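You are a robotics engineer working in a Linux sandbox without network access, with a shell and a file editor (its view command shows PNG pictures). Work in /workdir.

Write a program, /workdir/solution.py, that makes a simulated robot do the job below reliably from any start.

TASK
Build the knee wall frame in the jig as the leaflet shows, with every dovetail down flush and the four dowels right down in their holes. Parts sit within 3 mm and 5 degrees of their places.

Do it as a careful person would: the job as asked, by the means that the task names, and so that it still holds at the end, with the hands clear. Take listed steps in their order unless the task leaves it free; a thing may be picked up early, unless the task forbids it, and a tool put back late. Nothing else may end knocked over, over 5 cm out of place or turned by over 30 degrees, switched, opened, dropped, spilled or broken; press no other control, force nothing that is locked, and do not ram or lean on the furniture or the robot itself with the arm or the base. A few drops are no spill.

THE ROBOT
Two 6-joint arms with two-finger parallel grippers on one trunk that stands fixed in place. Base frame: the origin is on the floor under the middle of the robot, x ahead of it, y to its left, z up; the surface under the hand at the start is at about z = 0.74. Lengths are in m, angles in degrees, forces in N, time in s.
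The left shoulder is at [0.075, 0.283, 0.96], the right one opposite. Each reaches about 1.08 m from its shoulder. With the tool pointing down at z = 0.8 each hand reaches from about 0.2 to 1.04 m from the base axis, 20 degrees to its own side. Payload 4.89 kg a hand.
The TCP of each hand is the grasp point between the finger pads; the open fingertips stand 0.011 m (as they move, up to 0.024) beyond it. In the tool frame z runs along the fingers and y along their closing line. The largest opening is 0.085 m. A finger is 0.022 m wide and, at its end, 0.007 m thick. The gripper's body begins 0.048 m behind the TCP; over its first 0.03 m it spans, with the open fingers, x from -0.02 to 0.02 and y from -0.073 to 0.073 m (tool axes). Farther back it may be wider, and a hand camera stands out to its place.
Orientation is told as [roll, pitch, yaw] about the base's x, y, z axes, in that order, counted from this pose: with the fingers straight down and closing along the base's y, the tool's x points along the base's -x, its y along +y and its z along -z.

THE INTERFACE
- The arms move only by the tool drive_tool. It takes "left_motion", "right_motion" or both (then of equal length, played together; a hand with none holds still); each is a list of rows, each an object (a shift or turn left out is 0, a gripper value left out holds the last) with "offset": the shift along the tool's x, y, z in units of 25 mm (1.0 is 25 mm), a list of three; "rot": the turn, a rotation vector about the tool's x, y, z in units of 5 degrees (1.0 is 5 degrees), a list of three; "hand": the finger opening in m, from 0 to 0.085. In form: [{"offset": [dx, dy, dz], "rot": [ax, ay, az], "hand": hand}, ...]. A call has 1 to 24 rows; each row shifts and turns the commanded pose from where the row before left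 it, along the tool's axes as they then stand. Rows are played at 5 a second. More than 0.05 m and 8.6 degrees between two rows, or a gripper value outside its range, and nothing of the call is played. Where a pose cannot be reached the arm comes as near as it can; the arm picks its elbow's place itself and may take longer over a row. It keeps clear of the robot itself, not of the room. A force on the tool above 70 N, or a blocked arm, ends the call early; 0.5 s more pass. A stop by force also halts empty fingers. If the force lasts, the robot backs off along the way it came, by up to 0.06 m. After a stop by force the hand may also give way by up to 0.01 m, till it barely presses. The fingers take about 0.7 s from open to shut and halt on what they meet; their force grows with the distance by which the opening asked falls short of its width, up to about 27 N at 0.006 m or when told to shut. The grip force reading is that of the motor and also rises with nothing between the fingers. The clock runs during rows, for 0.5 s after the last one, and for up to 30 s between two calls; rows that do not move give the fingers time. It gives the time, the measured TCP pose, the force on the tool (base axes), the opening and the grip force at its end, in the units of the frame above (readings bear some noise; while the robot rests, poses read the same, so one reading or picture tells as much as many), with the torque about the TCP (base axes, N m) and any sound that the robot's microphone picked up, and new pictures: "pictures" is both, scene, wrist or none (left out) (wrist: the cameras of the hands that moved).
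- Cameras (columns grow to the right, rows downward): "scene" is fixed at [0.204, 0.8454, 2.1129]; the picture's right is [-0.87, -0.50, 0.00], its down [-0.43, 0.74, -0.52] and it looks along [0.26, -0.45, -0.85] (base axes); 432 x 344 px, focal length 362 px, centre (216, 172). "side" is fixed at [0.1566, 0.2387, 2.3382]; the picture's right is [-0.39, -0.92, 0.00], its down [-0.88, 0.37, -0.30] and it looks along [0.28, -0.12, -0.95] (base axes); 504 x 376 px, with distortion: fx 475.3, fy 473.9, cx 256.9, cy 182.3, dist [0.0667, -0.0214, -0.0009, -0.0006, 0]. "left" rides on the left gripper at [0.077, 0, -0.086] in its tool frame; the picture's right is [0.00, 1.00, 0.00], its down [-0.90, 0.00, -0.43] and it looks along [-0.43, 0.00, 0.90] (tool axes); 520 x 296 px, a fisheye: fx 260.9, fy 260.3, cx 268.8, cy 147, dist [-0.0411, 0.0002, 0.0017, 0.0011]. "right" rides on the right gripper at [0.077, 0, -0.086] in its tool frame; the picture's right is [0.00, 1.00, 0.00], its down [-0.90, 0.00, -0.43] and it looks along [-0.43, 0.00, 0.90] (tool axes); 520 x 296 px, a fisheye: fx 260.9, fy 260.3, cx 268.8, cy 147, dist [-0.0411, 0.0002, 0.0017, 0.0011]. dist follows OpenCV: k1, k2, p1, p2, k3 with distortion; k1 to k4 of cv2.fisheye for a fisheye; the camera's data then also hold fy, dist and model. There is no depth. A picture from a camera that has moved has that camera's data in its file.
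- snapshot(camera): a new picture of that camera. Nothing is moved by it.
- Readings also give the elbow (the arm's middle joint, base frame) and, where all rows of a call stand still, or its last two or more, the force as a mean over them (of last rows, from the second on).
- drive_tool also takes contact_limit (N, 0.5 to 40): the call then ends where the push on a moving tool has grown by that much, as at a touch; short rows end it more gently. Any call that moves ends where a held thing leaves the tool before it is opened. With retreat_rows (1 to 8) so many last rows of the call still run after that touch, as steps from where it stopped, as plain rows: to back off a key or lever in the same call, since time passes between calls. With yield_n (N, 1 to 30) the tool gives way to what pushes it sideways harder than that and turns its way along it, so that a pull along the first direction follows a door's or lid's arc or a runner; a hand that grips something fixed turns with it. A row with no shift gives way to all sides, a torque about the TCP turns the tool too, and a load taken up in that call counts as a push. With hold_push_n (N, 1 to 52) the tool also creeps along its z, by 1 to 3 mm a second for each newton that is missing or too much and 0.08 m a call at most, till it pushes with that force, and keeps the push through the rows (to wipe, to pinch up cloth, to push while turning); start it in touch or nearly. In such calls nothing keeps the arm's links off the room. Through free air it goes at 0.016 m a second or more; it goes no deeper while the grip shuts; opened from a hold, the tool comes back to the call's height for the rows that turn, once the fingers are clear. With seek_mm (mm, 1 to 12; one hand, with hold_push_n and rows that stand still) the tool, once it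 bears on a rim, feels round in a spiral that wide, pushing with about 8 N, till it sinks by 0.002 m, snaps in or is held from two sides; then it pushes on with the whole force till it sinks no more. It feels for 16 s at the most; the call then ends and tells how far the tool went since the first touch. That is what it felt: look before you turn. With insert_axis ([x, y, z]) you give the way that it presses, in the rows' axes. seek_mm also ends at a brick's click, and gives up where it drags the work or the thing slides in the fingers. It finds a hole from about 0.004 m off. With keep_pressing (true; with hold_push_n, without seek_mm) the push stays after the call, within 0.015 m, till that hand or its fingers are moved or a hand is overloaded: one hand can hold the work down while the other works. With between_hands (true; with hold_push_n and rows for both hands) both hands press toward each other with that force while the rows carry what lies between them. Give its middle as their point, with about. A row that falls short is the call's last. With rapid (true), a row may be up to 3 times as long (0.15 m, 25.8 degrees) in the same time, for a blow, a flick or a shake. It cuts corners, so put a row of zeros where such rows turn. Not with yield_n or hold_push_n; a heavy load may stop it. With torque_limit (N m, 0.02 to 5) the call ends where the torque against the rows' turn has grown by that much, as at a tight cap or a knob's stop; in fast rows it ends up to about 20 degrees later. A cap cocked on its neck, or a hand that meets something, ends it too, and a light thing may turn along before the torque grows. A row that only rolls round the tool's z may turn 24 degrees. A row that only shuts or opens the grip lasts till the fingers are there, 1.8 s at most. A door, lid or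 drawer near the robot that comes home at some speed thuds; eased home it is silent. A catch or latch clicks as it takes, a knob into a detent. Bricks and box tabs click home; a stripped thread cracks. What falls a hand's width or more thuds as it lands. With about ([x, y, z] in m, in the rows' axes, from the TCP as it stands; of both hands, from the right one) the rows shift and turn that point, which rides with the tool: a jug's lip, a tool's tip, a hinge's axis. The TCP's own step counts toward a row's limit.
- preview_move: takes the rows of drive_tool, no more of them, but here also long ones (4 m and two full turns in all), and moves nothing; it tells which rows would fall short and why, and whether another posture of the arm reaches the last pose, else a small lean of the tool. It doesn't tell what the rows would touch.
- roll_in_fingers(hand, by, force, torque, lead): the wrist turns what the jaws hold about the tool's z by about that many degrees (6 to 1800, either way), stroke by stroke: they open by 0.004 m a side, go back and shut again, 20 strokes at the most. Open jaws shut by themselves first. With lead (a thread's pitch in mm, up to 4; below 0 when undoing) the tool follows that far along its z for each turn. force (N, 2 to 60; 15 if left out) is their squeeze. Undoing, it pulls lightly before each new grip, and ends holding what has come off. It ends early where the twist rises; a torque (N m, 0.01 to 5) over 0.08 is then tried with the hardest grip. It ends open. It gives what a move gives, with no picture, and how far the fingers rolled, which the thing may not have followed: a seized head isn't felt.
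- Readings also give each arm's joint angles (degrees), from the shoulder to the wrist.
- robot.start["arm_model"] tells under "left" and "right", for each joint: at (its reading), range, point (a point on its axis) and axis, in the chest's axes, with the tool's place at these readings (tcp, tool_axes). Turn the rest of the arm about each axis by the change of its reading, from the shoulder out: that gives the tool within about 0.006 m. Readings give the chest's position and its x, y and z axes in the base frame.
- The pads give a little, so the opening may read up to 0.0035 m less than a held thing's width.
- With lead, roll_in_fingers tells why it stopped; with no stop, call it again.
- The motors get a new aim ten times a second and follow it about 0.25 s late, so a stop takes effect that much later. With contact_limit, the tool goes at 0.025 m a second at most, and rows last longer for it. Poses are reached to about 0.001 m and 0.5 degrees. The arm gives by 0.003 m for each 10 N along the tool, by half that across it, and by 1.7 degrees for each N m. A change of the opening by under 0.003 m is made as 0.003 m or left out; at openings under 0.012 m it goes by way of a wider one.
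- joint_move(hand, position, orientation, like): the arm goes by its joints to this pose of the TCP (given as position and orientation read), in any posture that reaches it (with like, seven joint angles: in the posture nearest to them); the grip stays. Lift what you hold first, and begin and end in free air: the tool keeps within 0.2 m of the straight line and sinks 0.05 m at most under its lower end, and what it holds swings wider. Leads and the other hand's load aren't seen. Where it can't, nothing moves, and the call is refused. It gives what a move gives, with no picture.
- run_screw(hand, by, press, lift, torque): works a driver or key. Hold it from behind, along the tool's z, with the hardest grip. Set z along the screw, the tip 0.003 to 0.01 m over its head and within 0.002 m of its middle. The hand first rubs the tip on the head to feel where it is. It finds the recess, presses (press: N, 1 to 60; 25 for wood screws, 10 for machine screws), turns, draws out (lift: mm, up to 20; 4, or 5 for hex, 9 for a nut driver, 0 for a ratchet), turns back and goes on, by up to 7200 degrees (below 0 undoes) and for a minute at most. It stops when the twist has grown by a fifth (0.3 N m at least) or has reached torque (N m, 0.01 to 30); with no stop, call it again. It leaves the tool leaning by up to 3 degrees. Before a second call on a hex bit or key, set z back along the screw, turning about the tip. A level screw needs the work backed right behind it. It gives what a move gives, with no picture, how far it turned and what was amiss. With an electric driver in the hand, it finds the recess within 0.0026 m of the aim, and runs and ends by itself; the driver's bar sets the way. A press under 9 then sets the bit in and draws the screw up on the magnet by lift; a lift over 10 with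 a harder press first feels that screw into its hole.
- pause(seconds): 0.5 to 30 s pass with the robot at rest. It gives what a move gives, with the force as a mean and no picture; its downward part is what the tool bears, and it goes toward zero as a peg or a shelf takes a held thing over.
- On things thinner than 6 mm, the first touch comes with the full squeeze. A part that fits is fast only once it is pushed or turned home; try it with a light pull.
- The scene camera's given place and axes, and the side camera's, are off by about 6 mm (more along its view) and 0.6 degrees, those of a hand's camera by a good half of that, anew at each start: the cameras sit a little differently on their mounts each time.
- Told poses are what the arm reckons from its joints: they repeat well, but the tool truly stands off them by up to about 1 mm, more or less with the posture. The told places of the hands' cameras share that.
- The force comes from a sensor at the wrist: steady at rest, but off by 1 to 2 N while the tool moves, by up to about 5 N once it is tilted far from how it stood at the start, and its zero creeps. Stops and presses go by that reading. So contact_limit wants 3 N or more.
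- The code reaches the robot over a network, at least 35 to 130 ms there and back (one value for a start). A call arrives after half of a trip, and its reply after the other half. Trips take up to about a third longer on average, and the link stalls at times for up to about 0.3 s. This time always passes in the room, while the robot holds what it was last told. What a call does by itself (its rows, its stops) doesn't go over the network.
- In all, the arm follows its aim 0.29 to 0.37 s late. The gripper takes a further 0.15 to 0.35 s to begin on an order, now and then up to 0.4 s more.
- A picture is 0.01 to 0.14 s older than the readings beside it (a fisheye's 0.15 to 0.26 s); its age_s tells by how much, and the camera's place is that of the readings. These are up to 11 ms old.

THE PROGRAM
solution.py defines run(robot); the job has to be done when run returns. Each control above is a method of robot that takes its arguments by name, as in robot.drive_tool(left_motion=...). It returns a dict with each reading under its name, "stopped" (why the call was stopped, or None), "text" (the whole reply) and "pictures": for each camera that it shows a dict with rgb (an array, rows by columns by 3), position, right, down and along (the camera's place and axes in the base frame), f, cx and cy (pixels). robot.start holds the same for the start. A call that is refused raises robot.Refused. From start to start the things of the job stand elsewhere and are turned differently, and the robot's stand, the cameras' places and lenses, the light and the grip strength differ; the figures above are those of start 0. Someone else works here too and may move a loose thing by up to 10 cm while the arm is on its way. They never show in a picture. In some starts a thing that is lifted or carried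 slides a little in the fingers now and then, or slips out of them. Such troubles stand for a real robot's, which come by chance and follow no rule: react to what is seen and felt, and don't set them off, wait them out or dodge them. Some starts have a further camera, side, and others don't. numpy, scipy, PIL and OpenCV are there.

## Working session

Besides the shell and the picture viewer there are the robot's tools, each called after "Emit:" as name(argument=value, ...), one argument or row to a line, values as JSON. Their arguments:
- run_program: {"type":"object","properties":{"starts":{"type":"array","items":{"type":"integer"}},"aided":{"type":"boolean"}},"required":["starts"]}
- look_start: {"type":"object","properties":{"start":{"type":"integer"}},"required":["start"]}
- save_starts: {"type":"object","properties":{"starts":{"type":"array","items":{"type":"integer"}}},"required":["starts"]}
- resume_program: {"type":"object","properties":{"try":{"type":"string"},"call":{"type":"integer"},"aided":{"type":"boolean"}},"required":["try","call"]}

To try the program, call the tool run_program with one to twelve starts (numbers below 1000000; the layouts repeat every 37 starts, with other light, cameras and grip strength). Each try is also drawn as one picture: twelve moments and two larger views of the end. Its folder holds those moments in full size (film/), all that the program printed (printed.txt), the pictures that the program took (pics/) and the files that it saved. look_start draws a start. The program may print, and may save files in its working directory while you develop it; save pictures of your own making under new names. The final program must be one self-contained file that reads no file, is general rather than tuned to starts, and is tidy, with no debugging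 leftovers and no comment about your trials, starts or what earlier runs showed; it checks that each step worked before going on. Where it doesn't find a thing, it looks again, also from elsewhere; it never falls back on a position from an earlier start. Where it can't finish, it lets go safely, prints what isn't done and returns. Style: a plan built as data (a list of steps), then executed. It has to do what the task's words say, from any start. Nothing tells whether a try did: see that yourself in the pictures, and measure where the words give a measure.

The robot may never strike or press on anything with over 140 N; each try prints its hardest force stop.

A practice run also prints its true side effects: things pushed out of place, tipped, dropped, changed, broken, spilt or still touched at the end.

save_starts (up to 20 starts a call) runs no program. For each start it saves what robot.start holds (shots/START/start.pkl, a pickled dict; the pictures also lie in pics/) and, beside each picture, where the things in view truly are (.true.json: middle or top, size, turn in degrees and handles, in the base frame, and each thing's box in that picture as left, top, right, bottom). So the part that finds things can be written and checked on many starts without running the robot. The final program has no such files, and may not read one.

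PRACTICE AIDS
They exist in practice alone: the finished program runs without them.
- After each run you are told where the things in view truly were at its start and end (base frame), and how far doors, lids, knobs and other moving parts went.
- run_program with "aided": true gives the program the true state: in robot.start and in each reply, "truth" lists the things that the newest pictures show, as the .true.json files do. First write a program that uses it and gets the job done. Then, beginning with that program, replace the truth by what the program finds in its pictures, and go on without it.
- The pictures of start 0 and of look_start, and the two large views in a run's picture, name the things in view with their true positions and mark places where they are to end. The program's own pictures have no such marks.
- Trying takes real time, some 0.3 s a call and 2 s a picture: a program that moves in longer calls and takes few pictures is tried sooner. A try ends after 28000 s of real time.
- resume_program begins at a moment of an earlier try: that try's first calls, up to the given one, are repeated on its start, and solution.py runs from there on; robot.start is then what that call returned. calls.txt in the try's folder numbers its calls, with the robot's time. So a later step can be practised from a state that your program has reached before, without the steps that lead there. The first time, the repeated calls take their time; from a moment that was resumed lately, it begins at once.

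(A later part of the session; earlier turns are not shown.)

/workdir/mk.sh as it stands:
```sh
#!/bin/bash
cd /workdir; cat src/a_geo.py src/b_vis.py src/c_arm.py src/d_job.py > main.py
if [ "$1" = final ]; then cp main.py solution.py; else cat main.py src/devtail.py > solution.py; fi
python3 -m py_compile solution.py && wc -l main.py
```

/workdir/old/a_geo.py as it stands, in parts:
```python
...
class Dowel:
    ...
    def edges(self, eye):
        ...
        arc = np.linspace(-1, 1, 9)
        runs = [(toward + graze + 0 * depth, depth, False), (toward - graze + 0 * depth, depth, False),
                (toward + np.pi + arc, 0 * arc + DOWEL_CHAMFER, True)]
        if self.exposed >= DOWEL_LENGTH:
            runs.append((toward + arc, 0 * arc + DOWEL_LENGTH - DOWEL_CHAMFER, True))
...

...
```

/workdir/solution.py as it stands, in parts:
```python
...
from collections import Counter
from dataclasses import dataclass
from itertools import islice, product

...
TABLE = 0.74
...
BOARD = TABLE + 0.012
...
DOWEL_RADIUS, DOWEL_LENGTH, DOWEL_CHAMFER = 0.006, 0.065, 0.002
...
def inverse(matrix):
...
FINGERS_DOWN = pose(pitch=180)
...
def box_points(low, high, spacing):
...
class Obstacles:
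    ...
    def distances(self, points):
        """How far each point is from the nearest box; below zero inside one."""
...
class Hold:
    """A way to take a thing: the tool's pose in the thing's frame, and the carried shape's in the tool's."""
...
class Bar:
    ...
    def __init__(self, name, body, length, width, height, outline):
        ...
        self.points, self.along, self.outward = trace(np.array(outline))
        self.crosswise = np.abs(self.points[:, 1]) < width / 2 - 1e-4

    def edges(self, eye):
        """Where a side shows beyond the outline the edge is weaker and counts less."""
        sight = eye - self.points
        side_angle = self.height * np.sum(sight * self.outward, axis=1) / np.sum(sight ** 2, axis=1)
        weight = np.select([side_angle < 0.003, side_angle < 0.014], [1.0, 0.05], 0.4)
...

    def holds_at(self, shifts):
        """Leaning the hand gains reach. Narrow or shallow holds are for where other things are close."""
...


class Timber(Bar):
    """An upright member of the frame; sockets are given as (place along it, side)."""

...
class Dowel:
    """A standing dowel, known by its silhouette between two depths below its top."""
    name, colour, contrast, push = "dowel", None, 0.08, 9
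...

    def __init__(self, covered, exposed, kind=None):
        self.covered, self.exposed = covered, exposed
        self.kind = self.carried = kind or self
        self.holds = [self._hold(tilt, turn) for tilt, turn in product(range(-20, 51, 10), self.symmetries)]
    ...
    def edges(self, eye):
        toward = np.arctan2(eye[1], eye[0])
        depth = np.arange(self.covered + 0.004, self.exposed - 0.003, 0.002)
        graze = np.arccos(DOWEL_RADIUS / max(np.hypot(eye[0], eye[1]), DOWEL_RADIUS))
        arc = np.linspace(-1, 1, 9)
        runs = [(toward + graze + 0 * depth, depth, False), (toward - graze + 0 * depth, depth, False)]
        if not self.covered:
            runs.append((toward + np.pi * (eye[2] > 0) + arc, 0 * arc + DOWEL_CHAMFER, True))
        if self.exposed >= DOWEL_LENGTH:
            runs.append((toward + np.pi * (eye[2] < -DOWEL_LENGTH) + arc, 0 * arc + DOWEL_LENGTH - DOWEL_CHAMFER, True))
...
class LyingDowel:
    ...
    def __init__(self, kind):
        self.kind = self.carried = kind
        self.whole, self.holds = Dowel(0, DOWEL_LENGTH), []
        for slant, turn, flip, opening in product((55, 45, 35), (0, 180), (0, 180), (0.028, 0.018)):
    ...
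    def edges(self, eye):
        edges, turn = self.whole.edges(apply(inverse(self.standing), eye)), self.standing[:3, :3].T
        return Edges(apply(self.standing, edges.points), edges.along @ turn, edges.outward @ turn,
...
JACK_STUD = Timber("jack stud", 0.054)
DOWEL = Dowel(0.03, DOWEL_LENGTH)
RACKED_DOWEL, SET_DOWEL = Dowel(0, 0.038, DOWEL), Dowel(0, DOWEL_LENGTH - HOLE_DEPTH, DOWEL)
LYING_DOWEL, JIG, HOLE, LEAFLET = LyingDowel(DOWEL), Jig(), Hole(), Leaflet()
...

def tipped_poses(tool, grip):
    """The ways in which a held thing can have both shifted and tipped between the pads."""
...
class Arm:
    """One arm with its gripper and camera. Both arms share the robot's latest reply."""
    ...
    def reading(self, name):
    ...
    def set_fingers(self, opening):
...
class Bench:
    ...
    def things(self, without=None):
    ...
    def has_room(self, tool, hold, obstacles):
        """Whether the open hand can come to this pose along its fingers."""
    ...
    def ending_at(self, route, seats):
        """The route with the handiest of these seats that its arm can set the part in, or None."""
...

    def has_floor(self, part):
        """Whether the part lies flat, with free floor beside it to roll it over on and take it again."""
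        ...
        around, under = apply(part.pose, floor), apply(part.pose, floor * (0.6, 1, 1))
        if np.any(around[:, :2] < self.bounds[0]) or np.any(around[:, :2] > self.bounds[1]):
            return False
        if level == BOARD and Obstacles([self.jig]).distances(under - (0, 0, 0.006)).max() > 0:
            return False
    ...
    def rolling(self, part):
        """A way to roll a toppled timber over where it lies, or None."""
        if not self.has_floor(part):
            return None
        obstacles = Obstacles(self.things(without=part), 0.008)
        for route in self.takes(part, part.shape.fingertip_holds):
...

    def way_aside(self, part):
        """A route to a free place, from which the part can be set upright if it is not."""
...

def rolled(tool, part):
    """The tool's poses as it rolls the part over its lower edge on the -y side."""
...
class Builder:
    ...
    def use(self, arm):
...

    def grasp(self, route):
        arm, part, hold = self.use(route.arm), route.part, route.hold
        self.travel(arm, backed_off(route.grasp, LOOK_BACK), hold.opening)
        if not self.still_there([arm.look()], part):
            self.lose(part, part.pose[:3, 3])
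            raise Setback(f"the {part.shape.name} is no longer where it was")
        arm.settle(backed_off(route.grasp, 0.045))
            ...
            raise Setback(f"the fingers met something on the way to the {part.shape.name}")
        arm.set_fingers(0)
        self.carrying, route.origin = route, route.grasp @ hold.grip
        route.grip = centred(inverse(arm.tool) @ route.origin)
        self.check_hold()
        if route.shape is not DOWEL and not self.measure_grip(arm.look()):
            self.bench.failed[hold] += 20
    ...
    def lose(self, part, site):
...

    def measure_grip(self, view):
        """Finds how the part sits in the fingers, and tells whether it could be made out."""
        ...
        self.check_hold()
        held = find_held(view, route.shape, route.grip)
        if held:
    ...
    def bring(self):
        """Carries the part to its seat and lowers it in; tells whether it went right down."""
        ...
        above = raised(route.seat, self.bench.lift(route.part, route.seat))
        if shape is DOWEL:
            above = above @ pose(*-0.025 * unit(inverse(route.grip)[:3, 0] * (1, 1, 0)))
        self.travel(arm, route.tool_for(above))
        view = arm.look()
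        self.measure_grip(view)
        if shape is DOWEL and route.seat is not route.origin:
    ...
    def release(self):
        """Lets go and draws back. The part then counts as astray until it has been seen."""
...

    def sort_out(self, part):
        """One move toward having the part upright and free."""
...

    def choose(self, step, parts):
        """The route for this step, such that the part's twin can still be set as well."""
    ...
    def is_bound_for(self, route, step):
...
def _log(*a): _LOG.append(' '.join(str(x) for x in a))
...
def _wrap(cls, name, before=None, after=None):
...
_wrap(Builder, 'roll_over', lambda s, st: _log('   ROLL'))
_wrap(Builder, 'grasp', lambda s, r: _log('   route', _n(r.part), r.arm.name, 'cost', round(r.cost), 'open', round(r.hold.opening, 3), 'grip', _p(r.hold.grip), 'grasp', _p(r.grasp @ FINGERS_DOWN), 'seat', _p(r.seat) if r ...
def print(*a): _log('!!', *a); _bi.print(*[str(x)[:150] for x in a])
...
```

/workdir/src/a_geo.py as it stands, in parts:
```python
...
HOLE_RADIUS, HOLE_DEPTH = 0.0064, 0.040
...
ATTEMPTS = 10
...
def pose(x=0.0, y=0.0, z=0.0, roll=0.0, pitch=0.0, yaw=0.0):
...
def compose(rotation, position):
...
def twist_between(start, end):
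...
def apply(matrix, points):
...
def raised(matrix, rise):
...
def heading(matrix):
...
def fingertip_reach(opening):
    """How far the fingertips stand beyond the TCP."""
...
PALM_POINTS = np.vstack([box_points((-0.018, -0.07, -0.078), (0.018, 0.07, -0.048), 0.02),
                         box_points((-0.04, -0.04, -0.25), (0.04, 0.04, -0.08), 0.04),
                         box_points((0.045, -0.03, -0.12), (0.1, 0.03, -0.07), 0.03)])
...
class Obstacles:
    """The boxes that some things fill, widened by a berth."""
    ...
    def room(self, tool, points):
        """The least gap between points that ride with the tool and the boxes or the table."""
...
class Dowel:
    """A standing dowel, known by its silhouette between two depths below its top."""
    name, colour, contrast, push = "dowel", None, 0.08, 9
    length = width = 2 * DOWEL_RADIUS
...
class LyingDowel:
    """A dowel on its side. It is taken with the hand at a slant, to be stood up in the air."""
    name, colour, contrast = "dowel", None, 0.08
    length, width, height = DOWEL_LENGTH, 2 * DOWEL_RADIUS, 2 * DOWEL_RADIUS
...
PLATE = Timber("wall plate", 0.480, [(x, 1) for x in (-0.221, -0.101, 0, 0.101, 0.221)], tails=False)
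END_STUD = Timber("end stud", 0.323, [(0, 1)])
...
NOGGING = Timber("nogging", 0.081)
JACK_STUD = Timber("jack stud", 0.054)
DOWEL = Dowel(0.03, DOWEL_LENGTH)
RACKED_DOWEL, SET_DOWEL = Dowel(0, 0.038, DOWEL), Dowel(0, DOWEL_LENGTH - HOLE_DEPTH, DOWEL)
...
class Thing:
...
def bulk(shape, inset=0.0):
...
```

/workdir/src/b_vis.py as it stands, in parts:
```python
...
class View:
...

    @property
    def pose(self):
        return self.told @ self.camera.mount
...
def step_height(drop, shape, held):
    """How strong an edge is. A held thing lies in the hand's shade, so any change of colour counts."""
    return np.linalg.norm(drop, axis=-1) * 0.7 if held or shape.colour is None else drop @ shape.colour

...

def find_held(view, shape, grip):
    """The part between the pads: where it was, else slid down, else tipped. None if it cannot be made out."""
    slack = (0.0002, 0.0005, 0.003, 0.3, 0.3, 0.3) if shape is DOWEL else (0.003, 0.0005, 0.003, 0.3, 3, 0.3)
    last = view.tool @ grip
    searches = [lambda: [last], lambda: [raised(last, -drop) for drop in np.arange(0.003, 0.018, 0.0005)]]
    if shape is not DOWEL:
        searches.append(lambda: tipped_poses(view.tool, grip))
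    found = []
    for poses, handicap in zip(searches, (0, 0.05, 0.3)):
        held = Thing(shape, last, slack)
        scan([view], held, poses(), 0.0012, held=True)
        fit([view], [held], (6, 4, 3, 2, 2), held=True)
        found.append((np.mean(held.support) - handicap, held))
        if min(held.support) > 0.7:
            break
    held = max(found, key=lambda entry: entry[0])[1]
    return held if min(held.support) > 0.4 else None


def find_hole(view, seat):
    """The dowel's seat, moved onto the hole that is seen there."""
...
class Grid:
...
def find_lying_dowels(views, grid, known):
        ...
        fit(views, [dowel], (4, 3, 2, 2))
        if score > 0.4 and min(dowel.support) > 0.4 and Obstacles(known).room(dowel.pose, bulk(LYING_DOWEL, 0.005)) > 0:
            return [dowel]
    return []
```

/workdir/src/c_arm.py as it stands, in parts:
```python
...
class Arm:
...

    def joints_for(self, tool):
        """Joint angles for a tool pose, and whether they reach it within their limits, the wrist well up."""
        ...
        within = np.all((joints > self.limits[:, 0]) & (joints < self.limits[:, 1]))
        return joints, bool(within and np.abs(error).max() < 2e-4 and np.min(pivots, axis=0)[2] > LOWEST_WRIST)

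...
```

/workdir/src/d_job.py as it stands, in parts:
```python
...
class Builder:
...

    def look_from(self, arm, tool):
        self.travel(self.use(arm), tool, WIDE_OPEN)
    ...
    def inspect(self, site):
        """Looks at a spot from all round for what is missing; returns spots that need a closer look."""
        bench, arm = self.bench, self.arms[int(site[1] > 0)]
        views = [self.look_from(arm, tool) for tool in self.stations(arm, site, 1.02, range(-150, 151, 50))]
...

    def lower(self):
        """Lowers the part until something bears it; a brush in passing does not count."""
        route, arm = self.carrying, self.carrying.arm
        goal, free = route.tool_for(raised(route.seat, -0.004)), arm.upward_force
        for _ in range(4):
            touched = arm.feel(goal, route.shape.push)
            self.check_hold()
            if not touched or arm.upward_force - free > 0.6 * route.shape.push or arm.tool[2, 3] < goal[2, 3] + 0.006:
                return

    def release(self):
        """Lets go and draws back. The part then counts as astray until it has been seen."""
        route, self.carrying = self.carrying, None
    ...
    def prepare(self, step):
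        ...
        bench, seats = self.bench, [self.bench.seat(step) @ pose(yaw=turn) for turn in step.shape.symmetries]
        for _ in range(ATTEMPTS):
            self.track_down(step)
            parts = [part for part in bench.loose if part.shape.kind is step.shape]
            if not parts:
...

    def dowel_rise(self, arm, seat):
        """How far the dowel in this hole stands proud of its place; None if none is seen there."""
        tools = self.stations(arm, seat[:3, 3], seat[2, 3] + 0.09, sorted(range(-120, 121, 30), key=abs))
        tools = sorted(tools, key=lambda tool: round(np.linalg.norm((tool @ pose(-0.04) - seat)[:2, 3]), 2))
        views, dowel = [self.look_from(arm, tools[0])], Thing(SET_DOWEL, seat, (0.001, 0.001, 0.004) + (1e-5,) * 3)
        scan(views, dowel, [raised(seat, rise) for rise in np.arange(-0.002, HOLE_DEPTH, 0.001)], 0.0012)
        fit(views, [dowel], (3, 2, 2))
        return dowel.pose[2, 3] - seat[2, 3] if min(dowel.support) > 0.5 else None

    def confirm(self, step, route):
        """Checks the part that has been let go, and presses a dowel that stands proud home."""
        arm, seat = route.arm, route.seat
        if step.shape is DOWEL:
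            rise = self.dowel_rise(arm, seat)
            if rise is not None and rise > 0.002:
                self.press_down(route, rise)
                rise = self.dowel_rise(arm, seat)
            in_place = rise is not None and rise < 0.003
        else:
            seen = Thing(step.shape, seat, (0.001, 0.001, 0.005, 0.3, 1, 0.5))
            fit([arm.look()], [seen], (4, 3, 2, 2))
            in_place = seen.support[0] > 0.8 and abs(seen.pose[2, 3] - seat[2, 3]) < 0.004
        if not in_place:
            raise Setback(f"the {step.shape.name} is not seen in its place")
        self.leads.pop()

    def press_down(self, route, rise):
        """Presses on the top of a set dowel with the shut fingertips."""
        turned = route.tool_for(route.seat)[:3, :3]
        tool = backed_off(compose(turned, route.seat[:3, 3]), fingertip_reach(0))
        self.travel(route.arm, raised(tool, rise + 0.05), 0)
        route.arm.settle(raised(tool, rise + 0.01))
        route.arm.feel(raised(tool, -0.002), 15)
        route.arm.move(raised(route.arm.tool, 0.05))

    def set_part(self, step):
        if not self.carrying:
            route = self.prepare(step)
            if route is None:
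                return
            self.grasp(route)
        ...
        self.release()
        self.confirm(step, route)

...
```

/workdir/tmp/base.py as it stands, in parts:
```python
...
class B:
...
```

```bash
cd /workdir && awk '/did not go right down/{c++} c>=2' runs/010_start14/log.txt | grep -v "^#[0-9]* pic\|^#[0-9]* [rl] .* 10[0-9][0-9]\.[0-9]\]" | cut -c1-210 | head -34
```

```text
!! Setback: the dowel did not go right down.
#468 r t1008 n2 [433.9 -60.4 880.9] [0.0 -9.7 -0.1] F[1.5 -1.5 0.1] T[0.21 0.03 0.02] g11.9  
== dowel at (-0.188, -0.161) in the jig
#469 r t1009 n5 [433.3 -60.8 910.2] [0.0 -9.6 -0.1] F[1.0 -1.4 -0.9] T[0.21 0.10 0.00] g11.9  
#470 r t1010 n2 [434.1 -60.1 922.2] [0.0 -9.6 -0.1] F[0.9 -1.5 -1.8] T[0.20 0.08 0.02] g11.9  
#471 r t1012 n2 [457.8 -61.3 921.8] [0.0 -10.3 -0.1] F[0.0 -1.6 -0.8] T[0.23 -0.05 0.01] g11.9  
   fit held dowel moved [0.00 -0.18 0.00 -0.05 -0.00 0.00] sup [0.12 0.02] [460.3 -61.5 919.7][-0.0 -0.4 -0.1] tool [-2.2 -0.2 2.4][180.0 -9.9 180.0]
   fit held dowel moved [0.00 -0.21 0.00 -0.05 -0.00 0.00] sup [0.09 0.02] [460.3 -61.5 916.7][-0.0 -0.4 -0.1] tool [-1.7 -0.2 5.4][180.0 -9.9 180.0]
   fit  Hole moved [0.31 0.21 0.00 -0.00 -0.00 -0.00] sup [0.58 0.66] [435.9 -60.7 815.0][0.0 0.0 0.0] 
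#473 r t1014 n3 [433.6 -60.7 891.7] [-0.2 -9.7 0.3] F[0.6 -0.9 -0.3] T[0.14 0.08 0.00] g11.9  
#474 r t1016 n19 [433.6 -60.9 880.2] [0.2 -10.1 0.3] F[0.9 -0.5 1.4] T[0.13 -0.03 0.00] g11.9 {'contact_limit': 9} stopped in row 7 (right hand): the force on the tool changed by as much as was asked; the comma
#475 r t1017 n16 [433.7 -60.8 880.2] [0.1 -10.1 0.3] F[1.0 -0.6 0.9] T[0.13 -0.05 0.00] g11.9 {'contact_limit': 9} stopped in row 3 (right hand): the force on the tool changed by as much as was asked; the comma
#476 r t1018 n16 [433.7 -60.7 880.1] [0.1 -10.1 0.3] F[0.7 -1.0 1.1] T[0.18 -0.05 0.00] g11.9 {'contact_limit': 9} stopped in row 3 (right hand): the force on the tool changed by as much as was asked; the comma
#477 r t1020 n16 [433.7 -60.7 880.1] [0.1 -10.1 0.3] F[1.5 -1.2 0.4] T[0.21 0.03 -0.01] g11.9 {'contact_limit': 9} stopped in row 3 (right hand): the force on the tool changed by as much as was asked; the comma
!! Setback: the dowel did not go right down.
#478 r t1021 n2 [433.7 -60.7 880.2] [0.1 -10.0 0.3] F[0.8 -1.4 0.3] T[0.22 0.02 0.00] g11.9  
#479 r t1022 n5 [433.6 -60.8 909.9] [-0.2 -9.7 -0.2] F[0.4 -0.9 -0.9] T[0.14 0.02 -0.02] g11.9  
#480 r t1024 n2 [433.7 -60.6 921.8] [0.2 -10.1 0.3] F[0.4 -1.4 -0.7] T[0.18 0.03 0.02] g11.9  
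#481 r t1028 n18 [916.3 -50.0 922.7] [0.2 -10.1 0.3] F[0.6 -0.8 -1.1] T[0.11 0.04 -0.02] g11.9  
   fit held dowel moved [0.00 -0.31 0.00 -0.07 -0.00 0.00] sup [0.09 0.02] [918.9 -50.4 920.6][0.1 -0.2 0.3] tool [-2.2 -0.3 2.4][179.9 -9.9 180.0]
   fit held dowel moved [0.00 -0.16 0.00 -0.04 -0.00 0.00] sup [0.02 0.02] [918.9 -50.2 917.6][0.2 -0.2 0.3] tool [-1.7 -0.2 5.4][180.0 -9.9 180.0]
#483 r t1031 n5 [891.7 -51.8 861.1] [0.2 -9.9 -0.2] F[0.7 -1.5 -0.2] T[0.23 0.07 0.00] g11.9  
#484 r t1034 n19 [891.5 -51.6 830.1] [0.1 -10.1 -0.2] F[1.0 -0.7 0.7] T[0.13 0.05 -0.01] g11.9 {'contact_limit': 9} stopped in row 14 (right hand): the force on the tool changed by as much as was asked; the com
#485 r t1035 n9 [891.6 -51.1 830.2] [-0.2 -9.8 -0.2] F[1.6 -1.4 1.6] T[0.17 0.09 -0.01] g11.9 {'contact_limit': 9} stopped in row 4 (right hand): the force on the tool changed by as much as was asked; the comma
#486 r t1037 n9 [891.9 -51.1 830.1] [-0.2 -9.8 -0.2] F[0.6 -1.2 0.9] T[0.16 -0.03 0.01] g11.9 {'contact_limit': 9} stopped in row 4 (right hand): the force on the tool changed by as much as was asked; the comma
#487 r t1038 n9 [891.8 -51.2 830.0] [-0.2 -9.9 0.4] F[0.9 -1.0 1.7] T[0.14 0.00 0.01] g11.9 {'contact_limit': 9} stopped in row 4 (right hand): the force on the tool changed by as much as was asked; the command
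#488 r t1040 n2 [891.8 -51.2 830.0] [-0.2 -9.9 0.4] F[0.6 -1.2 -0.5] T[0.18 0.05 0.00] g28.3  
#489 r t1042 n9 [868.4 -51.5 968.0] [-0.2 -9.9 0.4] F[0.5 -0.8 -0.8] T[0.12 0.03 -0.02] g28.3  
== dowel at (-0.188, -0.161) in the jig
   SITE [894.4 -51.2 828.0]
   found dowel/lying[867.8 -88.7 752.0][-0.0 -0.0 89.8][0.73 0.77] unknown [] missing ['dowel']
   truth {('locating d', (0.867, -0.089, 0.746), 0.0, 90)}
   SITE [844.9 -80.5 815.0]
   found dowel/lying[867.2 -88.7 764.0][-0.0 0.0 89.8][0.70 0.51] unknown [] missing []
```

```bash
cd /workdir && cat > tmp/ed.py <<'E'
class F:
    def __init__(s,n): s.p=f'/workdir/src/{n}.py'; s.s=open(s.p).read()
    def rep(s,a,b,n=1):
        assert s.s.count(a)==n,(s.s.count(a),a)
        s.s=s.s.replace(a,b); s.save()
    def between(s,a,b,new):
        assert s.s.count(a)==1,a
        i=s.s.index(a); j=s.s.index(b,i); s.s=s.s[:i]+new+s.s[j:]; s.save()
    def save(s): open(s.p,'w').write(s.s)
G,V,A,J,D=F('a_geo'),F('b_vis'),F('c_arm'),F('d_job'),F('devtail')
E
python3 - <<'E'
exec(open('/workdir/tmp/ed.py').read())
A.rep("np.min(pivots, axis=0)[2]","np.min(pivots[:5], axis=0)[2]")
A.between("    @property\n    def upward_force","    def joints_for","")
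G.rep('name, colour, contrast, push = "dowel", None, 0.08, 9','name, colour, contrast, push = "dowel", (1, -1.15, 0), 0.05, 9')
G.rep('name, colour, contrast = "dowel", None, 0.08','name, colour, contrast = Dowel.name, Dowel.colour, Dowel.contrast')
V.rep('''A held thing lies in the hand's shade, so any change of colour counts."""
    return np.linalg.norm(drop, axis=-1) * 0.7 if held or shape.colour is None else drop @ shape.colour''','''A held timber lies in the hand's shade, so any change of colour counts."""
    return np.linalg.norm(drop, axis=-1) * 0.7 if held and shape is not DOWEL else drop @ shape.colour''')
V.between("def find_held","def find_hole",'''def find_held(view, shape, grip):
    """The part between the pads: where it was, else slid down, else tipped. None if it cannot be made out."""
    last, found = view.tool @ grip, []
    searches = [(lambda: [last], 0), (lambda: [raised(last, -drop) for drop in np.arange(0.003, 0.018, 0.0005)], 0.05),
                (lambda: tipped_poses(view.tool, grip), 0.3)]
    for poses, handicap in searches:
        trusted = shape is DOWEL and handicap < 0.1
        held = Thing(shape, last, (0.0002, 0.0005, 0.003, 0.3, 0.3, 0.3) if trusted else (0.003, 0.0005, 0.003, 0.3, 3, 0.3))
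        scan([view], held, poses(), 0.0012, held=True)
        fit([view], [held], (6, 4, 3, 2, 2), held=True)
        found.append((min(held.support) - handicap, held))
        if min(held.support) > 0.7:
            break
    score, held = max(found, key=lambda entry: entry[0])
    return held if score > 0.4 else None


''')
V.rep('''        if score > 0.4 and min(dowel.support) > 0.4 and Obstacles(known).room(dowel.pose, bulk(LYING_DOWEL, 0.005)) > 0:
''','''        resting = 0.002 < Obstacles(known).room(dowel.pose, bulk(LYING_DOWEL, 0.005)) < 0.008
        if score > 0.4 and min(dowel.support) > 0.4 and resting:
''')
J.between("    def lower(self):","    def release",'''    def lower(self):
        """Lowers the part until it goes no further; a brush in passing does not count."""
        route, arm = self.carrying, self.carrying.arm
        goal = route.tool_for(raised(route.seat, -0.004))
        for _ in range(5):
            before = arm.tool[2, 3]
            touched = arm.feel(goal, route.shape.push)
            self.check_hold()
            if not touched or arm.tool[2, 3] > before - 0.001 or arm.tool[2, 3] < goal[2, 3] + 0.006:
                return

''')
J.between("    def dowel_rise","    def set_part",'''    def dowel_rise(self, arm, seat):
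        """How far the dowel in this hole stands proud of its place; None if none is seen there."""
        tools = self.stations(arm, seat[:3, 3], seat[2, 3] + 0.09, sorted(range(-120, 121, 30), key=abs))
        nearest = min(tools, key=lambda tool: round(np.linalg.norm((tool @ pose(-0.04) - seat)[:2, 3]), 2))
        views, dowel = [self.look_from(arm, nearest)], Thing(SET_DOWEL, seat, (0.001, 0.001, 0.004) + (1e-5,) * 3)
        scan(views, dowel, [raised(seat, rise) for rise in np.arange(-0.002, HOLE_DEPTH, 0.001)], 0.0012)
        fit(views, [dowel], (3, 2, 2))
        return dowel.pose[2, 3] - seat[2, 3] if min(dowel.support) > 0.5 else None

    def press_down(self, arm, top):
        """Presses on the top of a set dowel with the shut fingertips."""
        tools = [backed_off(compose((top @ hold.tool)[:3, :3], top[:3, 3]), fingertip_reach(0)) for hold in DOWEL.holds]
        tools = [tool for tool in tools if self.bench.clears_leaflet(tool, PALM_POINTS) and arm.reaches(raised(tool, 0.05))]
        tool = min(tools, key=lambda tool: awkwardness(tool) + 300 * tool[2, 2])
        self.travel(arm, raised(tool, 0.05), 0)
        arm.settle(raised(tool, 0.01))
        arm.feel(raised(tool, -HOLE_DEPTH), 18)
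        arm.move(raised(arm.tool, 0.05))

    def dowel_is_home(self, arm, seat):
        """Looks whether a dowel is right down in this hole, and presses it home if it stands proud."""
        rise = self.dowel_rise(arm, seat)
        if rise is not None and rise > 0.002:
            self.press_down(arm, raised(seat, rise))
            rise = self.dowel_rise(arm, seat)
        return rise is not None and rise < 0.004

    def confirm(self, route):
        """Checks the part that has just been let go."""
        if route.shape is DOWEL:
            in_place = self.dowel_is_home(route.arm, route.seat)
        else:
            seen = Thing(route.shape, route.seat, (0.001, 0.001, 0.005, 0.3, 1, 0.5))
            fit([route.arm.look()], [seen], (4, 3, 2, 2))
            in_place = seen.support[0] > 0.8 and abs(seen.pose[2, 3] - route.seat[2, 3]) < 0.004
        if not in_place:
            raise Setback(f"the {route.shape.name} is not seen in its place")
        self.leads.pop()

''')
J.rep("self.confirm(step, route)","self.confirm(route)")
J.rep('''        for _ in range(ATTEMPTS):
            self.track_down(step)
''','''        if step.shape is DOWEL and self.leads and self.dowel_is_home(self.arm_for(seats[0][:3, 3]), seats[0]):
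            return None
        for _ in range(ATTEMPTS):
            self.track_down(step)
''')
J.rep("self.bench, self.arms[int(site[1] > 0)]","self.bench, self.arm_for(site)")
J.rep("    def look_from(self",'''    def arm_for(self, site):
        return self.arms[int(site[1] > 0)]

    def look_from(self''')
E
./mk.sh; cat > tmp/t4.py <<'E'
exec(open('/workdir/tmp/dv.py').read())
np.set_printoptions(precision=2,suppress=True)
for run in ('010_start14','008_start5','008_start2','008_start12','008_start1'):
    r=Run(run); V=[r.view(n) for n in r.n[:22]]
    D=find_racked_dowels(V,Grid((0.72, 0.03), (0.5, 0.87)),[]); T=apply(r.jig,[(0.27,-0.198+0.045*k,0) for k in range(4)])
    print(run,[(np.round(min((1e3*(d.pose[:2,3]-t[:2]) for t in T),key=np.linalg.norm),1).tolist(),d.support.round(2).tolist()) for d in D])
    for n,tl in re.findall(r'#(\d+) pic[^\n]*\n   fit held dowel[^\n]*tool (\[.*)',r.log)[:4]:
        a,b=re.findall(r'\[(.*?)\]',tl); g=centred(pose(*np.array(a.split(),float)/1e3,*np.array(b.split(),float))); v=r.view(int(n)); h=find_held(v,DOWEL,g)
        print('   ',n,b,h and (twist_between(v.tool@g,h.pose)*[1e3,1e3,1e3,1,1,1],h.support))
r=Run('010_start14'); v=r.view(297); seat=pose(0.4358,-0.0609,0.84); d=Thing(SET_DOWEL, seat, (0.001, 0.001, 0.004) + (1e-5,) * 3)
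scan([v], d, [raised(seat, rise) for rise in np.arange(-0.002, HOLE_DEPTH, 0.001)], 0.0012); fit([v],[d],(3,2,2)); print(d.pose[:3,3]*1e3,d.support)
v=r.view(472); g=centred(pose(-.0022,0,.0024,180,-10,180)); h=find_held(v,DOWEL,g); print(h and (twist_between(v.tool@g,h.pose)*[1e3,1e3,1e3,1,1,1],h.support))
Image.fromarray(v.rgb).save('/workdir/tmp/m.png')
E
python3 tmp/t4.py
cat > tmp/t5.py <<'E'
exec(open('/workdir/tmp/t3.py').read().split("if __name__")[0])
for s,k,sh,P in ((8,6,NOGGING,(0.672,-0.3324,96.3)),(7,10,JACK_STUD,(0.794,0.454,5.7)),(11,1,PLATE,(0.511,-0.345,177.2)),(11,1,PLATE,(0.511,-0.30,177.2))):
    b,B=setup(s,np.random.default_rng(0))
    for st in b.todo[:k+1]:
        B.loose.remove(min([p for p in B.loose if p.shape is st.shape],key=lambda p:-p.pose[1,3] if s!=7 and st is not b.todo[k] else np.linalg.norm(p.pose[:2,3]-P[:2])))
    B.placed=[Thing(st.shape,B.seat(st)) for st in b.todo[:k]]
    if s==11: B.loose=[q for q in B.loose if not(q.shape is END_STUD and q.pose[1,3]<0)]+[Thing(END_STUD,pose(0.4477,-0.3961,0.803,yaw=178.3))]
    p=Thing(sh.on_side,pose(*P[:2],0.778,yaw=P[2])); B.loose.append(p); t0=time.time()
    r=B.rolling(p); print(s,'roll',r and r.arm.name,'takes',len(list(islice(B.takes(p,p.shape.holds),8))))
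    r=B.way_aside(p); print(r and (r.arm.name,r.seat[:3,3],heading(r.seat),r.hold.cost),time.time()-t0)
E
python3 tmp/t5.py
```

```text
1648 main.py
010_start14 [([-0.2, 1.5], [0.98, 1.0]), ([-0.1, 1.4], [0.95, 1.0]), ([-0.5, 1.1], [0.96, 1.0]), ([-0.5, 0.9], [1.0, 1.0])]
    289 -179.9 -10.0 180.0 (array([-0.  ,  0.33, -0.07,  0.1 ,  0.01,  0.  ]), array([0.95, 0.98]))
    450 -179.9 -9.9 180.0 (array([ 0.  ,  0.23, -0.11,  0.01, -0.  , -0.  ]), array([0.95, 0.98]))
    462 179.9 -9.9 180.0 (array([-24.65,   0.33, -31.02,   0.14,   4.35,  -0.  ]), array([0.74, 0.98]))
    472 180.0 -9.9 180.0 (array([-24.65,   0.34, -31.15,   0.15,   4.17,  -0.01]), array([0.74, 0.98]))
008_start5 [([-0.5, 0.7], [0.96, 1.0]), ([-0.3, 0.4], [0.94, 0.95]), ([-0.3, 0.5], [0.94, 1.0]), ([-0.3, 0.4], [1.0, 0.9])]
    290 -179.9 -10.3 180.0 (array([ 0.  ,  0.17, -0.05,  0.08, -0.01, -0.  ]), array([0.95, 0.88]))
    308 -179.7 -9.8 -180.0 (array([ 0.  ,  0.35, -0.51,  0.22, -0.  ,  0.  ]), array([0.98, 0.98]))
    324 -179.7 -30.1 -0.0 (array([-0.04,  0.1 , -0.72,  0.08,  0.03, -0.  ]), array([0.98, 0.98]))
    326 -179.7 -30.1 -0.0 (array([-0.07,  0.17, -0.49,  0.13,  0.12, -0.  ]), array([0.98, 0.98]))
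008_start2 [([-0.3, 0.0], [0.97, 1.0]), ([-0.2, 0.1], [0.94, 0.98]), ([-0.2, 0.1], [0.95, 0.98]), ([-0.2, 0.2], [0.97, 1.0])]
    288 179.9 0.2 180.0 (array([-0.01, -0.02,  0.11,  0.01,  0.01,  0.  ]), array([0.98, 0.98]))
    302 -180.0 -1.2 180.0 (array([ 0.04,  0.1 ,  3.03,  0.06, -0.08, -0.  ]), array([0.95, 0.98]))
    307 -179.9 -3.0 180.0 (array([ 0.07,  0.06,  4.57,  0.03, -0.15, -0.  ]), array([0.98, 0.98]))
    312 -179.9 -0.3 -180.0 (array([ 0.  ,  0.27, -0.75,  0.03,  0.  , -0.  ]), array([0.98, 0.98]))
008_start12 [([-0.4, 0.7], [0.97, 1.0]), ([-0.4, 0.7], [0.94, 0.93]), ([-0.3, 0.7], [0.95, 1.0]), ([-0.5, 0.9], [0.98, 0.99])]
    322 179.9 0.6 180.0 (array([ 0.  ,  0.26, -0.44,  0.06, -0.01, -0.  ]), array([0.98, 0.98]))
    338 179.9 -0.2 -180.0 (array([ 0.03,  0.29,  2.07,  0.04, -0.06, -0.  ]), array([0.91, 0.98]))
    355 180.0 -10.2 -180.0 (array([ 0.02,  0.66, -0.03,  0.06, -0.03, -0.  ]), array([0.98, 0.98]))
    370 180.0 0.1 180.0 (array([ 0.02,  0.2 ,  0.58,  0.06, -0.04, -0.  ]), array([0.88, 0.98]))
008_start1 [([-0.5, 0.3], [0.97, 0.93]), ([-0.2, 0.3], [0.92, 0.87]), ([-0.2, 0.2], [0.94, 0.88]), ([-0.3, 0.3], [0.98, 0.97])]
    289 180.0 0.2 180.0 (array([ 0.02,  0.35, -0.07,  0.13, -0.04,  0.  ]), array([0.98, 0.98]))
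    303 179.9 0.2 180.0 (array([-0.  ,  0.34,  0.34,  0.08,  0.  , -0.  ]), array([0.95, 0.98]))
    318 -179.9 0.8 -180.0 (array([ 0.  ,  0.96, -0.16,  0.19, -0.01, -0.  ]), array([0.95, 0.98]))
    323 -180.0 0.5 180.0 (array([ 0.02,  0.48, -0.13,  0.14, -0.03, -0.  ]), array([0.95, 0.98]))
[435.87 -60.96 839.06] [0.97 0.98]
(array([-24.54,   0.34, -31.19,   0.14,   4.11,  -0.01]), array([0.74, 0.98]))
8 roll None takes 8
('right', array([ 0.675   , -0.329127,  0.778   ]), np.float64(-30.00000000000003), 0) 3.0933446884155273
7 roll None takes 8
('left', array([0.8       , 0.45223705, 0.778     ]), np.float64(180.0), 10) 0.7779922485351562
11 roll None takes 0
None 1.2749228477478027
11 roll None takes 8
('right', array([ 0.45      , -0.08889273,  0.79      ]), np.float64(89.99999999999999), 64.0) 11.534334897994995
```

```bash
cd /workdir && python3 - <<'E'
exec(open('/workdir/tmp/ed.py').read())
G.rep("from dataclasses import dataclass\n","from copy import copy\nfrom dataclasses import dataclass, replace\n")
G.rep('''        self.crosswise = np.abs(self.points[:, 1]) < width / 2 - 1e-4
''','''        self.crosswise = np.abs(self.points[:, 1]) < width / 2 - 1e-4
        self.end_holds = [hold for hold in self.holds_at((body / 2 - 0.012, 0.012 - body / 2), (0, 20, -20), (0,))]
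        beside = [pose(end * (length / 2 + 0.017), 0, fingertip_reach(0) + 0.016 - height, yaw=flip) @ FINGERS_DOWN
                  for end, flip in product((1, -1), (0, 180))]
        self.pushes = [Hold(400, tool, inverse(tool), 0, 0.002) for tool in beside]
''')
G.rep("self.end_holds = [hold for hold in self.holds_at((body / 2 - 0.012, 0.012 - body / 2), (0, 20, -20), (0,))]","self.end_holds = self.holds_at((body / 2 - 0.012, 0.012 - body / 2), (0, 20, -20), (0,))")
G.between("    def holds_at(self, shifts):","class Timber",'''    def holds_at(self, shifts, tilts=range(-20, 51, 10), rolls=(0, 10, -10, 18, -18)):
        """Leaning the hand gains reach. Narrow or shallow holds are for where other things are close."""
        styles = [(0, 0.012, 0.011, 0.003), (25, 0.012, 0.005, 0.001), (40, 0, 0.005, 0.0005), (120, 0, 0.005, -0.004)]
        holds = []
        for (cost, depth, play, margin), shift, tilt, roll in product(styles, shifts, tilts, rolls):
            if abs(shift) < self.body / 2 - 0.01 and not (roll and (cost or shift != shifts[0])):
                tool = pose(shift, 0, -depth * np.cos(np.radians(tilt)) ** 2, pitch=tilt) @ FINGERS_DOWN
                cost += abs(tilt) + 6 * abs(roll) + 1000 * min(abs(shift), 0.05)
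                holds += [Hold(cost, turned @ pose(roll=roll), inverse(turned), self.width + play, margin)
                          for turned in (tool, pose(yaw=180) @ tool)]
        return holds


''')
G.rep('''        self.covered, self.exposed = covered, exposed
''','''        self.exposed = exposed
''')
G.rep("def __init__(self, covered, exposed, kind=None):","def __init__(self, exposed, kind=None):")
G.rep("known by its silhouette between two depths below its top.","known by its silhouette down to the depth to which it is exposed.")
G.rep("np.arange(self.covered + 0.004,","np.arange(0.004,")
G.rep('''(toward - graze + 0 * depth, depth, False)]
        if not self.covered:
            runs.append((toward + np.pi * (eye[2] > 0) + arc, 0 * arc + DOWEL_CHAMFER, True))
''','''(toward - graze + 0 * depth, depth, False),
                (toward + np.pi * (eye[2] > 0) + arc, 0 * arc + DOWEL_CHAMFER, True)]
''')
G.rep("self.whole, self.holds = Dowel(0, DOWEL_LENGTH), []","self.holds = []")
G.rep("self.whole.edges","self.kind.edges")
G.rep("DOWEL = Dowel(0.03, DOWEL_LENGTH)","DOWEL = Dowel(DOWEL_LENGTH)")
G.rep("Dowel(0, 0.038, DOWEL), Dowel(0, DOWEL_LENGTH - HOLE_DEPTH, DOWEL)","Dowel(0.038, DOWEL), Dowel(DOWEL_LENGTH - HOLE_DEPTH, DOWEL)")
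V.rep("if held and shape is not DOWEL else","if held and isinstance(shape, Bar) else")
V.between("def tipped_poses","def find_hole",'''def tipped_poses(tool, grip, play):
    """The ways in which a held thing can have both shifted and tipped between the pads."""
    shifts = np.zeros((41, 19, 4, 4))
    shifts[..., 0, 3], shifts[..., 2, 3] = np.mgrid[-play:play:41j, -0.012:0.024:19j]
    return tool @ np.vstack([shifts.reshape(-1, 4, 4) + pose(pitch=pitch) for pitch in range(-30, 31, 2)]) @ grip


def find_held(view, shape, grip):
    """The part between the pads: where it was, else slid, else tipped. None if it cannot be made out."""
    last, found = view.tool @ grip, []
    searches = [(lambda: [last], 0), (lambda: [raised(last, rise) for rise in np.arange(-0.016, 0.024, 0.0005)], 0.05),
                (lambda: tipped_poses(view.tool, grip, min(shape.length / 2, 0.03)), 0.3)]
    for poses, handicap in searches:
        trusted = shape.kind is DOWEL and handicap < 0.1
        held = Thing(shape, last, (0.0002, 0.0005, 0.003, 0.3, 0.3, 0.3) if trusted else (0.003, 0.0005, 0.003, 0.3, 3, 0.3))
        scan([view], held, poses(), 0.0012, held=True)
        fit([view], [held], (6, 4, 3, 2, 2), held=True)
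        found.append((min(held.support) - handicap, held))
        if min(held.support) > 0.7:
            break
    score, held = max(found, key=lambda entry: entry[0])
    return held if score > 0.4 else None


''')
J.rep('''    def measure_grip(self, view):''','''    def measure_grip(self, view, shape):''')
J.rep("find_held(view, route.shape, route.grip)","find_held(view, shape, route.grip)")
J.rep("not self.measure_grip(arm.look()):","not self.measure_grip(arm.look(), route.shape):")
J.rep("self.measure_grip(view)","self.measure_grip(view, shape)")
J.rep('''        if shape is DOWEL:
            return route.held[2, 3] - route.seat[2, 3] < HOLE_DEPTH - 0.018
        self.measure_grip(arm.look())
''','''        self.measure_grip(arm.look(), SET_DOWEL if shape is DOWEL else shape)
        if shape is DOWEL:
            return route.held[2, 3] - route.seat[2, 3] < HOLE_DEPTH - 0.015
''')
J.between("    def way_aside","def rolled",'''    def supposing(self, part, matrix):
        """The bench and the part as they would be with the part at another pose."""
        bench, moved = copy(self), replace(part, pose=matrix)
        bench.loose = [moved if other is part else other for other in self.loose]
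        return bench, moved

    def way_aside(self, part):
        """A route to a free place, at which the part can be set upright if it is not."""
        takes = list(islice(self.takes(part, part.shape.holds), 8))
        places = box_points((0.4, self.bounds[0][1]), (0.8, self.bounds[1][1]), 0.025) if takes else []
        places = sorted(places, key=lambda place: np.linalg.norm(place - part.pose[:2, 3]))
        for (x, y), level, yaw in product(places, (TABLE, BOARD), range(0, 360, 15)):
            bench, moved = self.supposing(part, pose(x, y, level + part.shape.height, yaw=yaw))
            if bench.rolling(moved) if isinstance(part.shape, Toppled) else level == TABLE and bench.has_floor(moved):
                route = next(filter(None, (self.ending_at(take, [moved.pose]) for take in takes)), None)
                if route:
                    return route
        return None

    def way_out(self, part):
        """A route on which a hemmed-in timber is dragged by an end, or pushed, to where there is room to take it."""
        shape, obstacles = part.shape, Obstacles(self.things(without=part))
        roomy = [hold for hold in shape.holds if hold.cost < 60]
        routes = list(islice(self.takes(part, shape.end_holds), 4)) + list(self.takes(part, shape.pushes))
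        for holds, route in product((roomy, shape.end_holds), routes):
            for move in slides(part, route.hold):
                bench, moved = self.supposing(part, move @ part.pose)
                tool, points = move @ route.grasp, apply(moved.pose, bulk(shape, 0.004))
                if (self.on_table(points) and obstacles.distances(points).min() > 0 and route.arm.reaches(tool)
                        and self.has_room(tool, route.hold, obstacles) and any(bench.takes(moved, holds))):
                    return replace(route, seat=moved.pose)
        return None


def slides(part, hold):
    """Level moves in which the end at the hand swings aside and the part is pulled or pushed lengthwise."""
    end = np.sign(hold.tool[0, 3])
    far_end = pose(*apply(part.pose, (-end * part.shape.length / 2, 0, 0)), yaw=heading(part.pose))
    if hold.opening:
        ways = [(pull, side * swing) for pull in (0, 0.04, 0.08, 0.16) for swing in (0.03, 0.055, 0) for side in (1, -1)]
    else:
        ways = [(-push, side * 0.35 * push) for push in (0.04, 0.07, 0.11) for side in (1, -1, 0)]
    return [far_end @ pose(end * pull, yaw=np.degrees(swing / part.shape.length)) @ inverse(far_end)
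            for pull, swing in ways if pull or swing]


''')
J.rep('''        if np.any(around[:, :2] < self.bounds[0]) or np.any(around[:, :2] > self.bounds[1]):
            return False
''','''        if not self.on_table(around):
            return False
''')
J.rep('''    def has_floor''','''    def on_table(self, points):
        return np.all((points[:, :2] > self.bounds[0]) & (points[:, :2] < self.bounds[1]))

    def has_floor''')
J.rep('''    def grasp(self, route):
        arm, part, hold = self.use(route.arm), route.part, route.hold
''','''    def reach_for(self, route):
        """Brings the fingers to the part, after a last look at it."""
        arm, part, hold = self.use(route.arm), route.part, route.hold
''')
J.rep('''        arm.set_fingers(0)
        self.carrying, route.origin''','''
    def grasp(self, route):
        arm, part, hold = route.arm, route.part, route.hold
        self.reach_for(route)
        arm.set_fingers(0)
        self.carrying, route.origin''')
J.between("    def sort_out","    def choose",'''    def slide(self, route):
        """Drags or pushes a timber along the surface that it lies on."""
        arm, move = route.arm, route.seat @ inverse(route.part.pose)
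        self.reach_for(route)
        self.lose(route.part, route.seat[:3, 3])
        arm.set_fingers(0)
        arm.feel(raised(move @ arm.tool, 0.002), 15, stride=0.005)
        arm.set_fingers(route.hold.opening)
        arm.move(backed_off(arm.tool, 0.06), stride=0.01)

    def move_aside(self, route):
        self.grasp(route)
        self.bring()
        self.release()

    def sort_out(self, part):
        """Makes one move toward having the timber upright and free."""
        bench = self.bench
        remedies = [(bench.rolling, self.roll_over), (bench.way_aside, self.move_aside), (bench.way_out, self.slide)]
        for plan, remedy in remedies:
            route = plan(part)
            if route:
                return remedy(route)
        self.lose(part, part.pose[:3, 3])
        raise Setback(f"there is no way to take the {part.shape.name} from where it lies")

''')
J.rep('''        if not self.has_floor(part):
            return None
        obstacles = Obstacles(self.things(without=part), 0.008)''','''        if not (isinstance(part.shape, Toppled) and self.has_floor(part)):
            return None
        obstacles = Obstacles(self.things(without=part), 0.008)''')
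D.rep("_wrap(Builder, 'grasp',","_wrap(Builder, 'slide', lambda s, st: _log('   SLIDE'))\n_wrap(Builder, 'reach_for',")
E
cat > src/harness.py <<'E'

# ---- dev harness: forced drops
_H = dict(rows=None, n=0)
_rng = None
_drive0 = Arm._drive
def _drive(s, rows, **o):
    if _H['rows'] is not None and not o and 'offset' in rows[0]:
        if _H['rows'] < len(rows):
            k = _H['rows']; _H['rows'] = None; rows = [dict(r) for r in rows[:k + 4]]
            spin = _rng.normal(size=3) * (0.6, 0.3, 0.0)
            for r in rows[max(k - 1, 0):k + 2]:
                v = np.add(r['rot'], spin); r['rot'] = (v * min(1, 1.7 / (np.linalg.norm(v) + 1e-9))).tolist()
            rows[k]['hand'] = min(s.reading('finger_gap') + 0.02, 0.085)
            _drive0(s, rows); _drive0(s, [{'hand': 0}, {}, {}]); _log('   FORCED DROP'); return 'forced'
        _H['rows'] -= len(rows)
    return _drive0(s, rows, **o)
Arm._drive = _drive
_bring0 = Builder.bring
_dropped = []
def _bring(s):
    global _rng
    if _rng is None: _rng = np.random.default_rng(int(abs(s.bench.jig.pose[:2, 3].sum()) * 1e7) + SEED)
    st = s.todo[0]
    if st not in _dropped and s.is_bound_for(s.carrying, st):
        _dropped.append(st)
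        if _rng.random() < CHANCE.get(st.shape, 0.7):
            d = np.linalg.norm((s.carrying.seat - s.carrying.part.pose)[:2, 3])
            _H['rows'] = int(_rng.integers(6, 11 + d / 0.03))
    try: return _bring0(s)
    finally: _H['rows'] = None
Builder.bring = _bring
def _attempt(s, step, old=Builder.attempt):
    ok = old(s, step)
    if not ok: _log('!! GAVE UP'); _bi.print('GAVE UP', step)
    return ok
Builder.attempt = _attempt
ATTEMPTS = 6
def print(*a):
    _log('!!', *a)
    if 'forced' not in str(a[0]) and 'Not done' not in str(a[0]) and _H.get('last') != a[0]: _bi.print(*[str(x)[:110] for x in a])
    _H['last'] = a[0]
E
cat > hk.sh <<'E'
#!/bin/bash
cd /workdir; ./mk.sh; cat src/harness.py >> solution.py; echo "SEED = $1; CHANCE = $2" >> solution.py
E
chmod +x hk.sh; ./mk.sh; sed -i "s/    r=B.way_aside(p);/    r=B.way_aside(p) or B.way_out(p);/" tmp/t5.py; python3 tmp/t5.py
```

```text
1698 main.py
8 roll None takes 8
('right', array([ 0.675   , -0.329127,  0.778   ]), np.float64(-30.00000000000003), 0) 2.430872678756714
7 roll None takes 8
('left', array([0.8       , 0.45223705, 0.778     ]), np.float64(180.0), 10) 0.4246225357055664
11 roll None takes 0
('left', array([ 0.5513961 , -0.33996833,  0.778     ]), np.float64(175.5288730975351), 400) 1.676577091217041
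11 roll None takes 8
('right', array([ 0.45      , -0.08889273,  0.79      ]), np.float64(89.99999999999999), 64.0) 10.789657354354858
```

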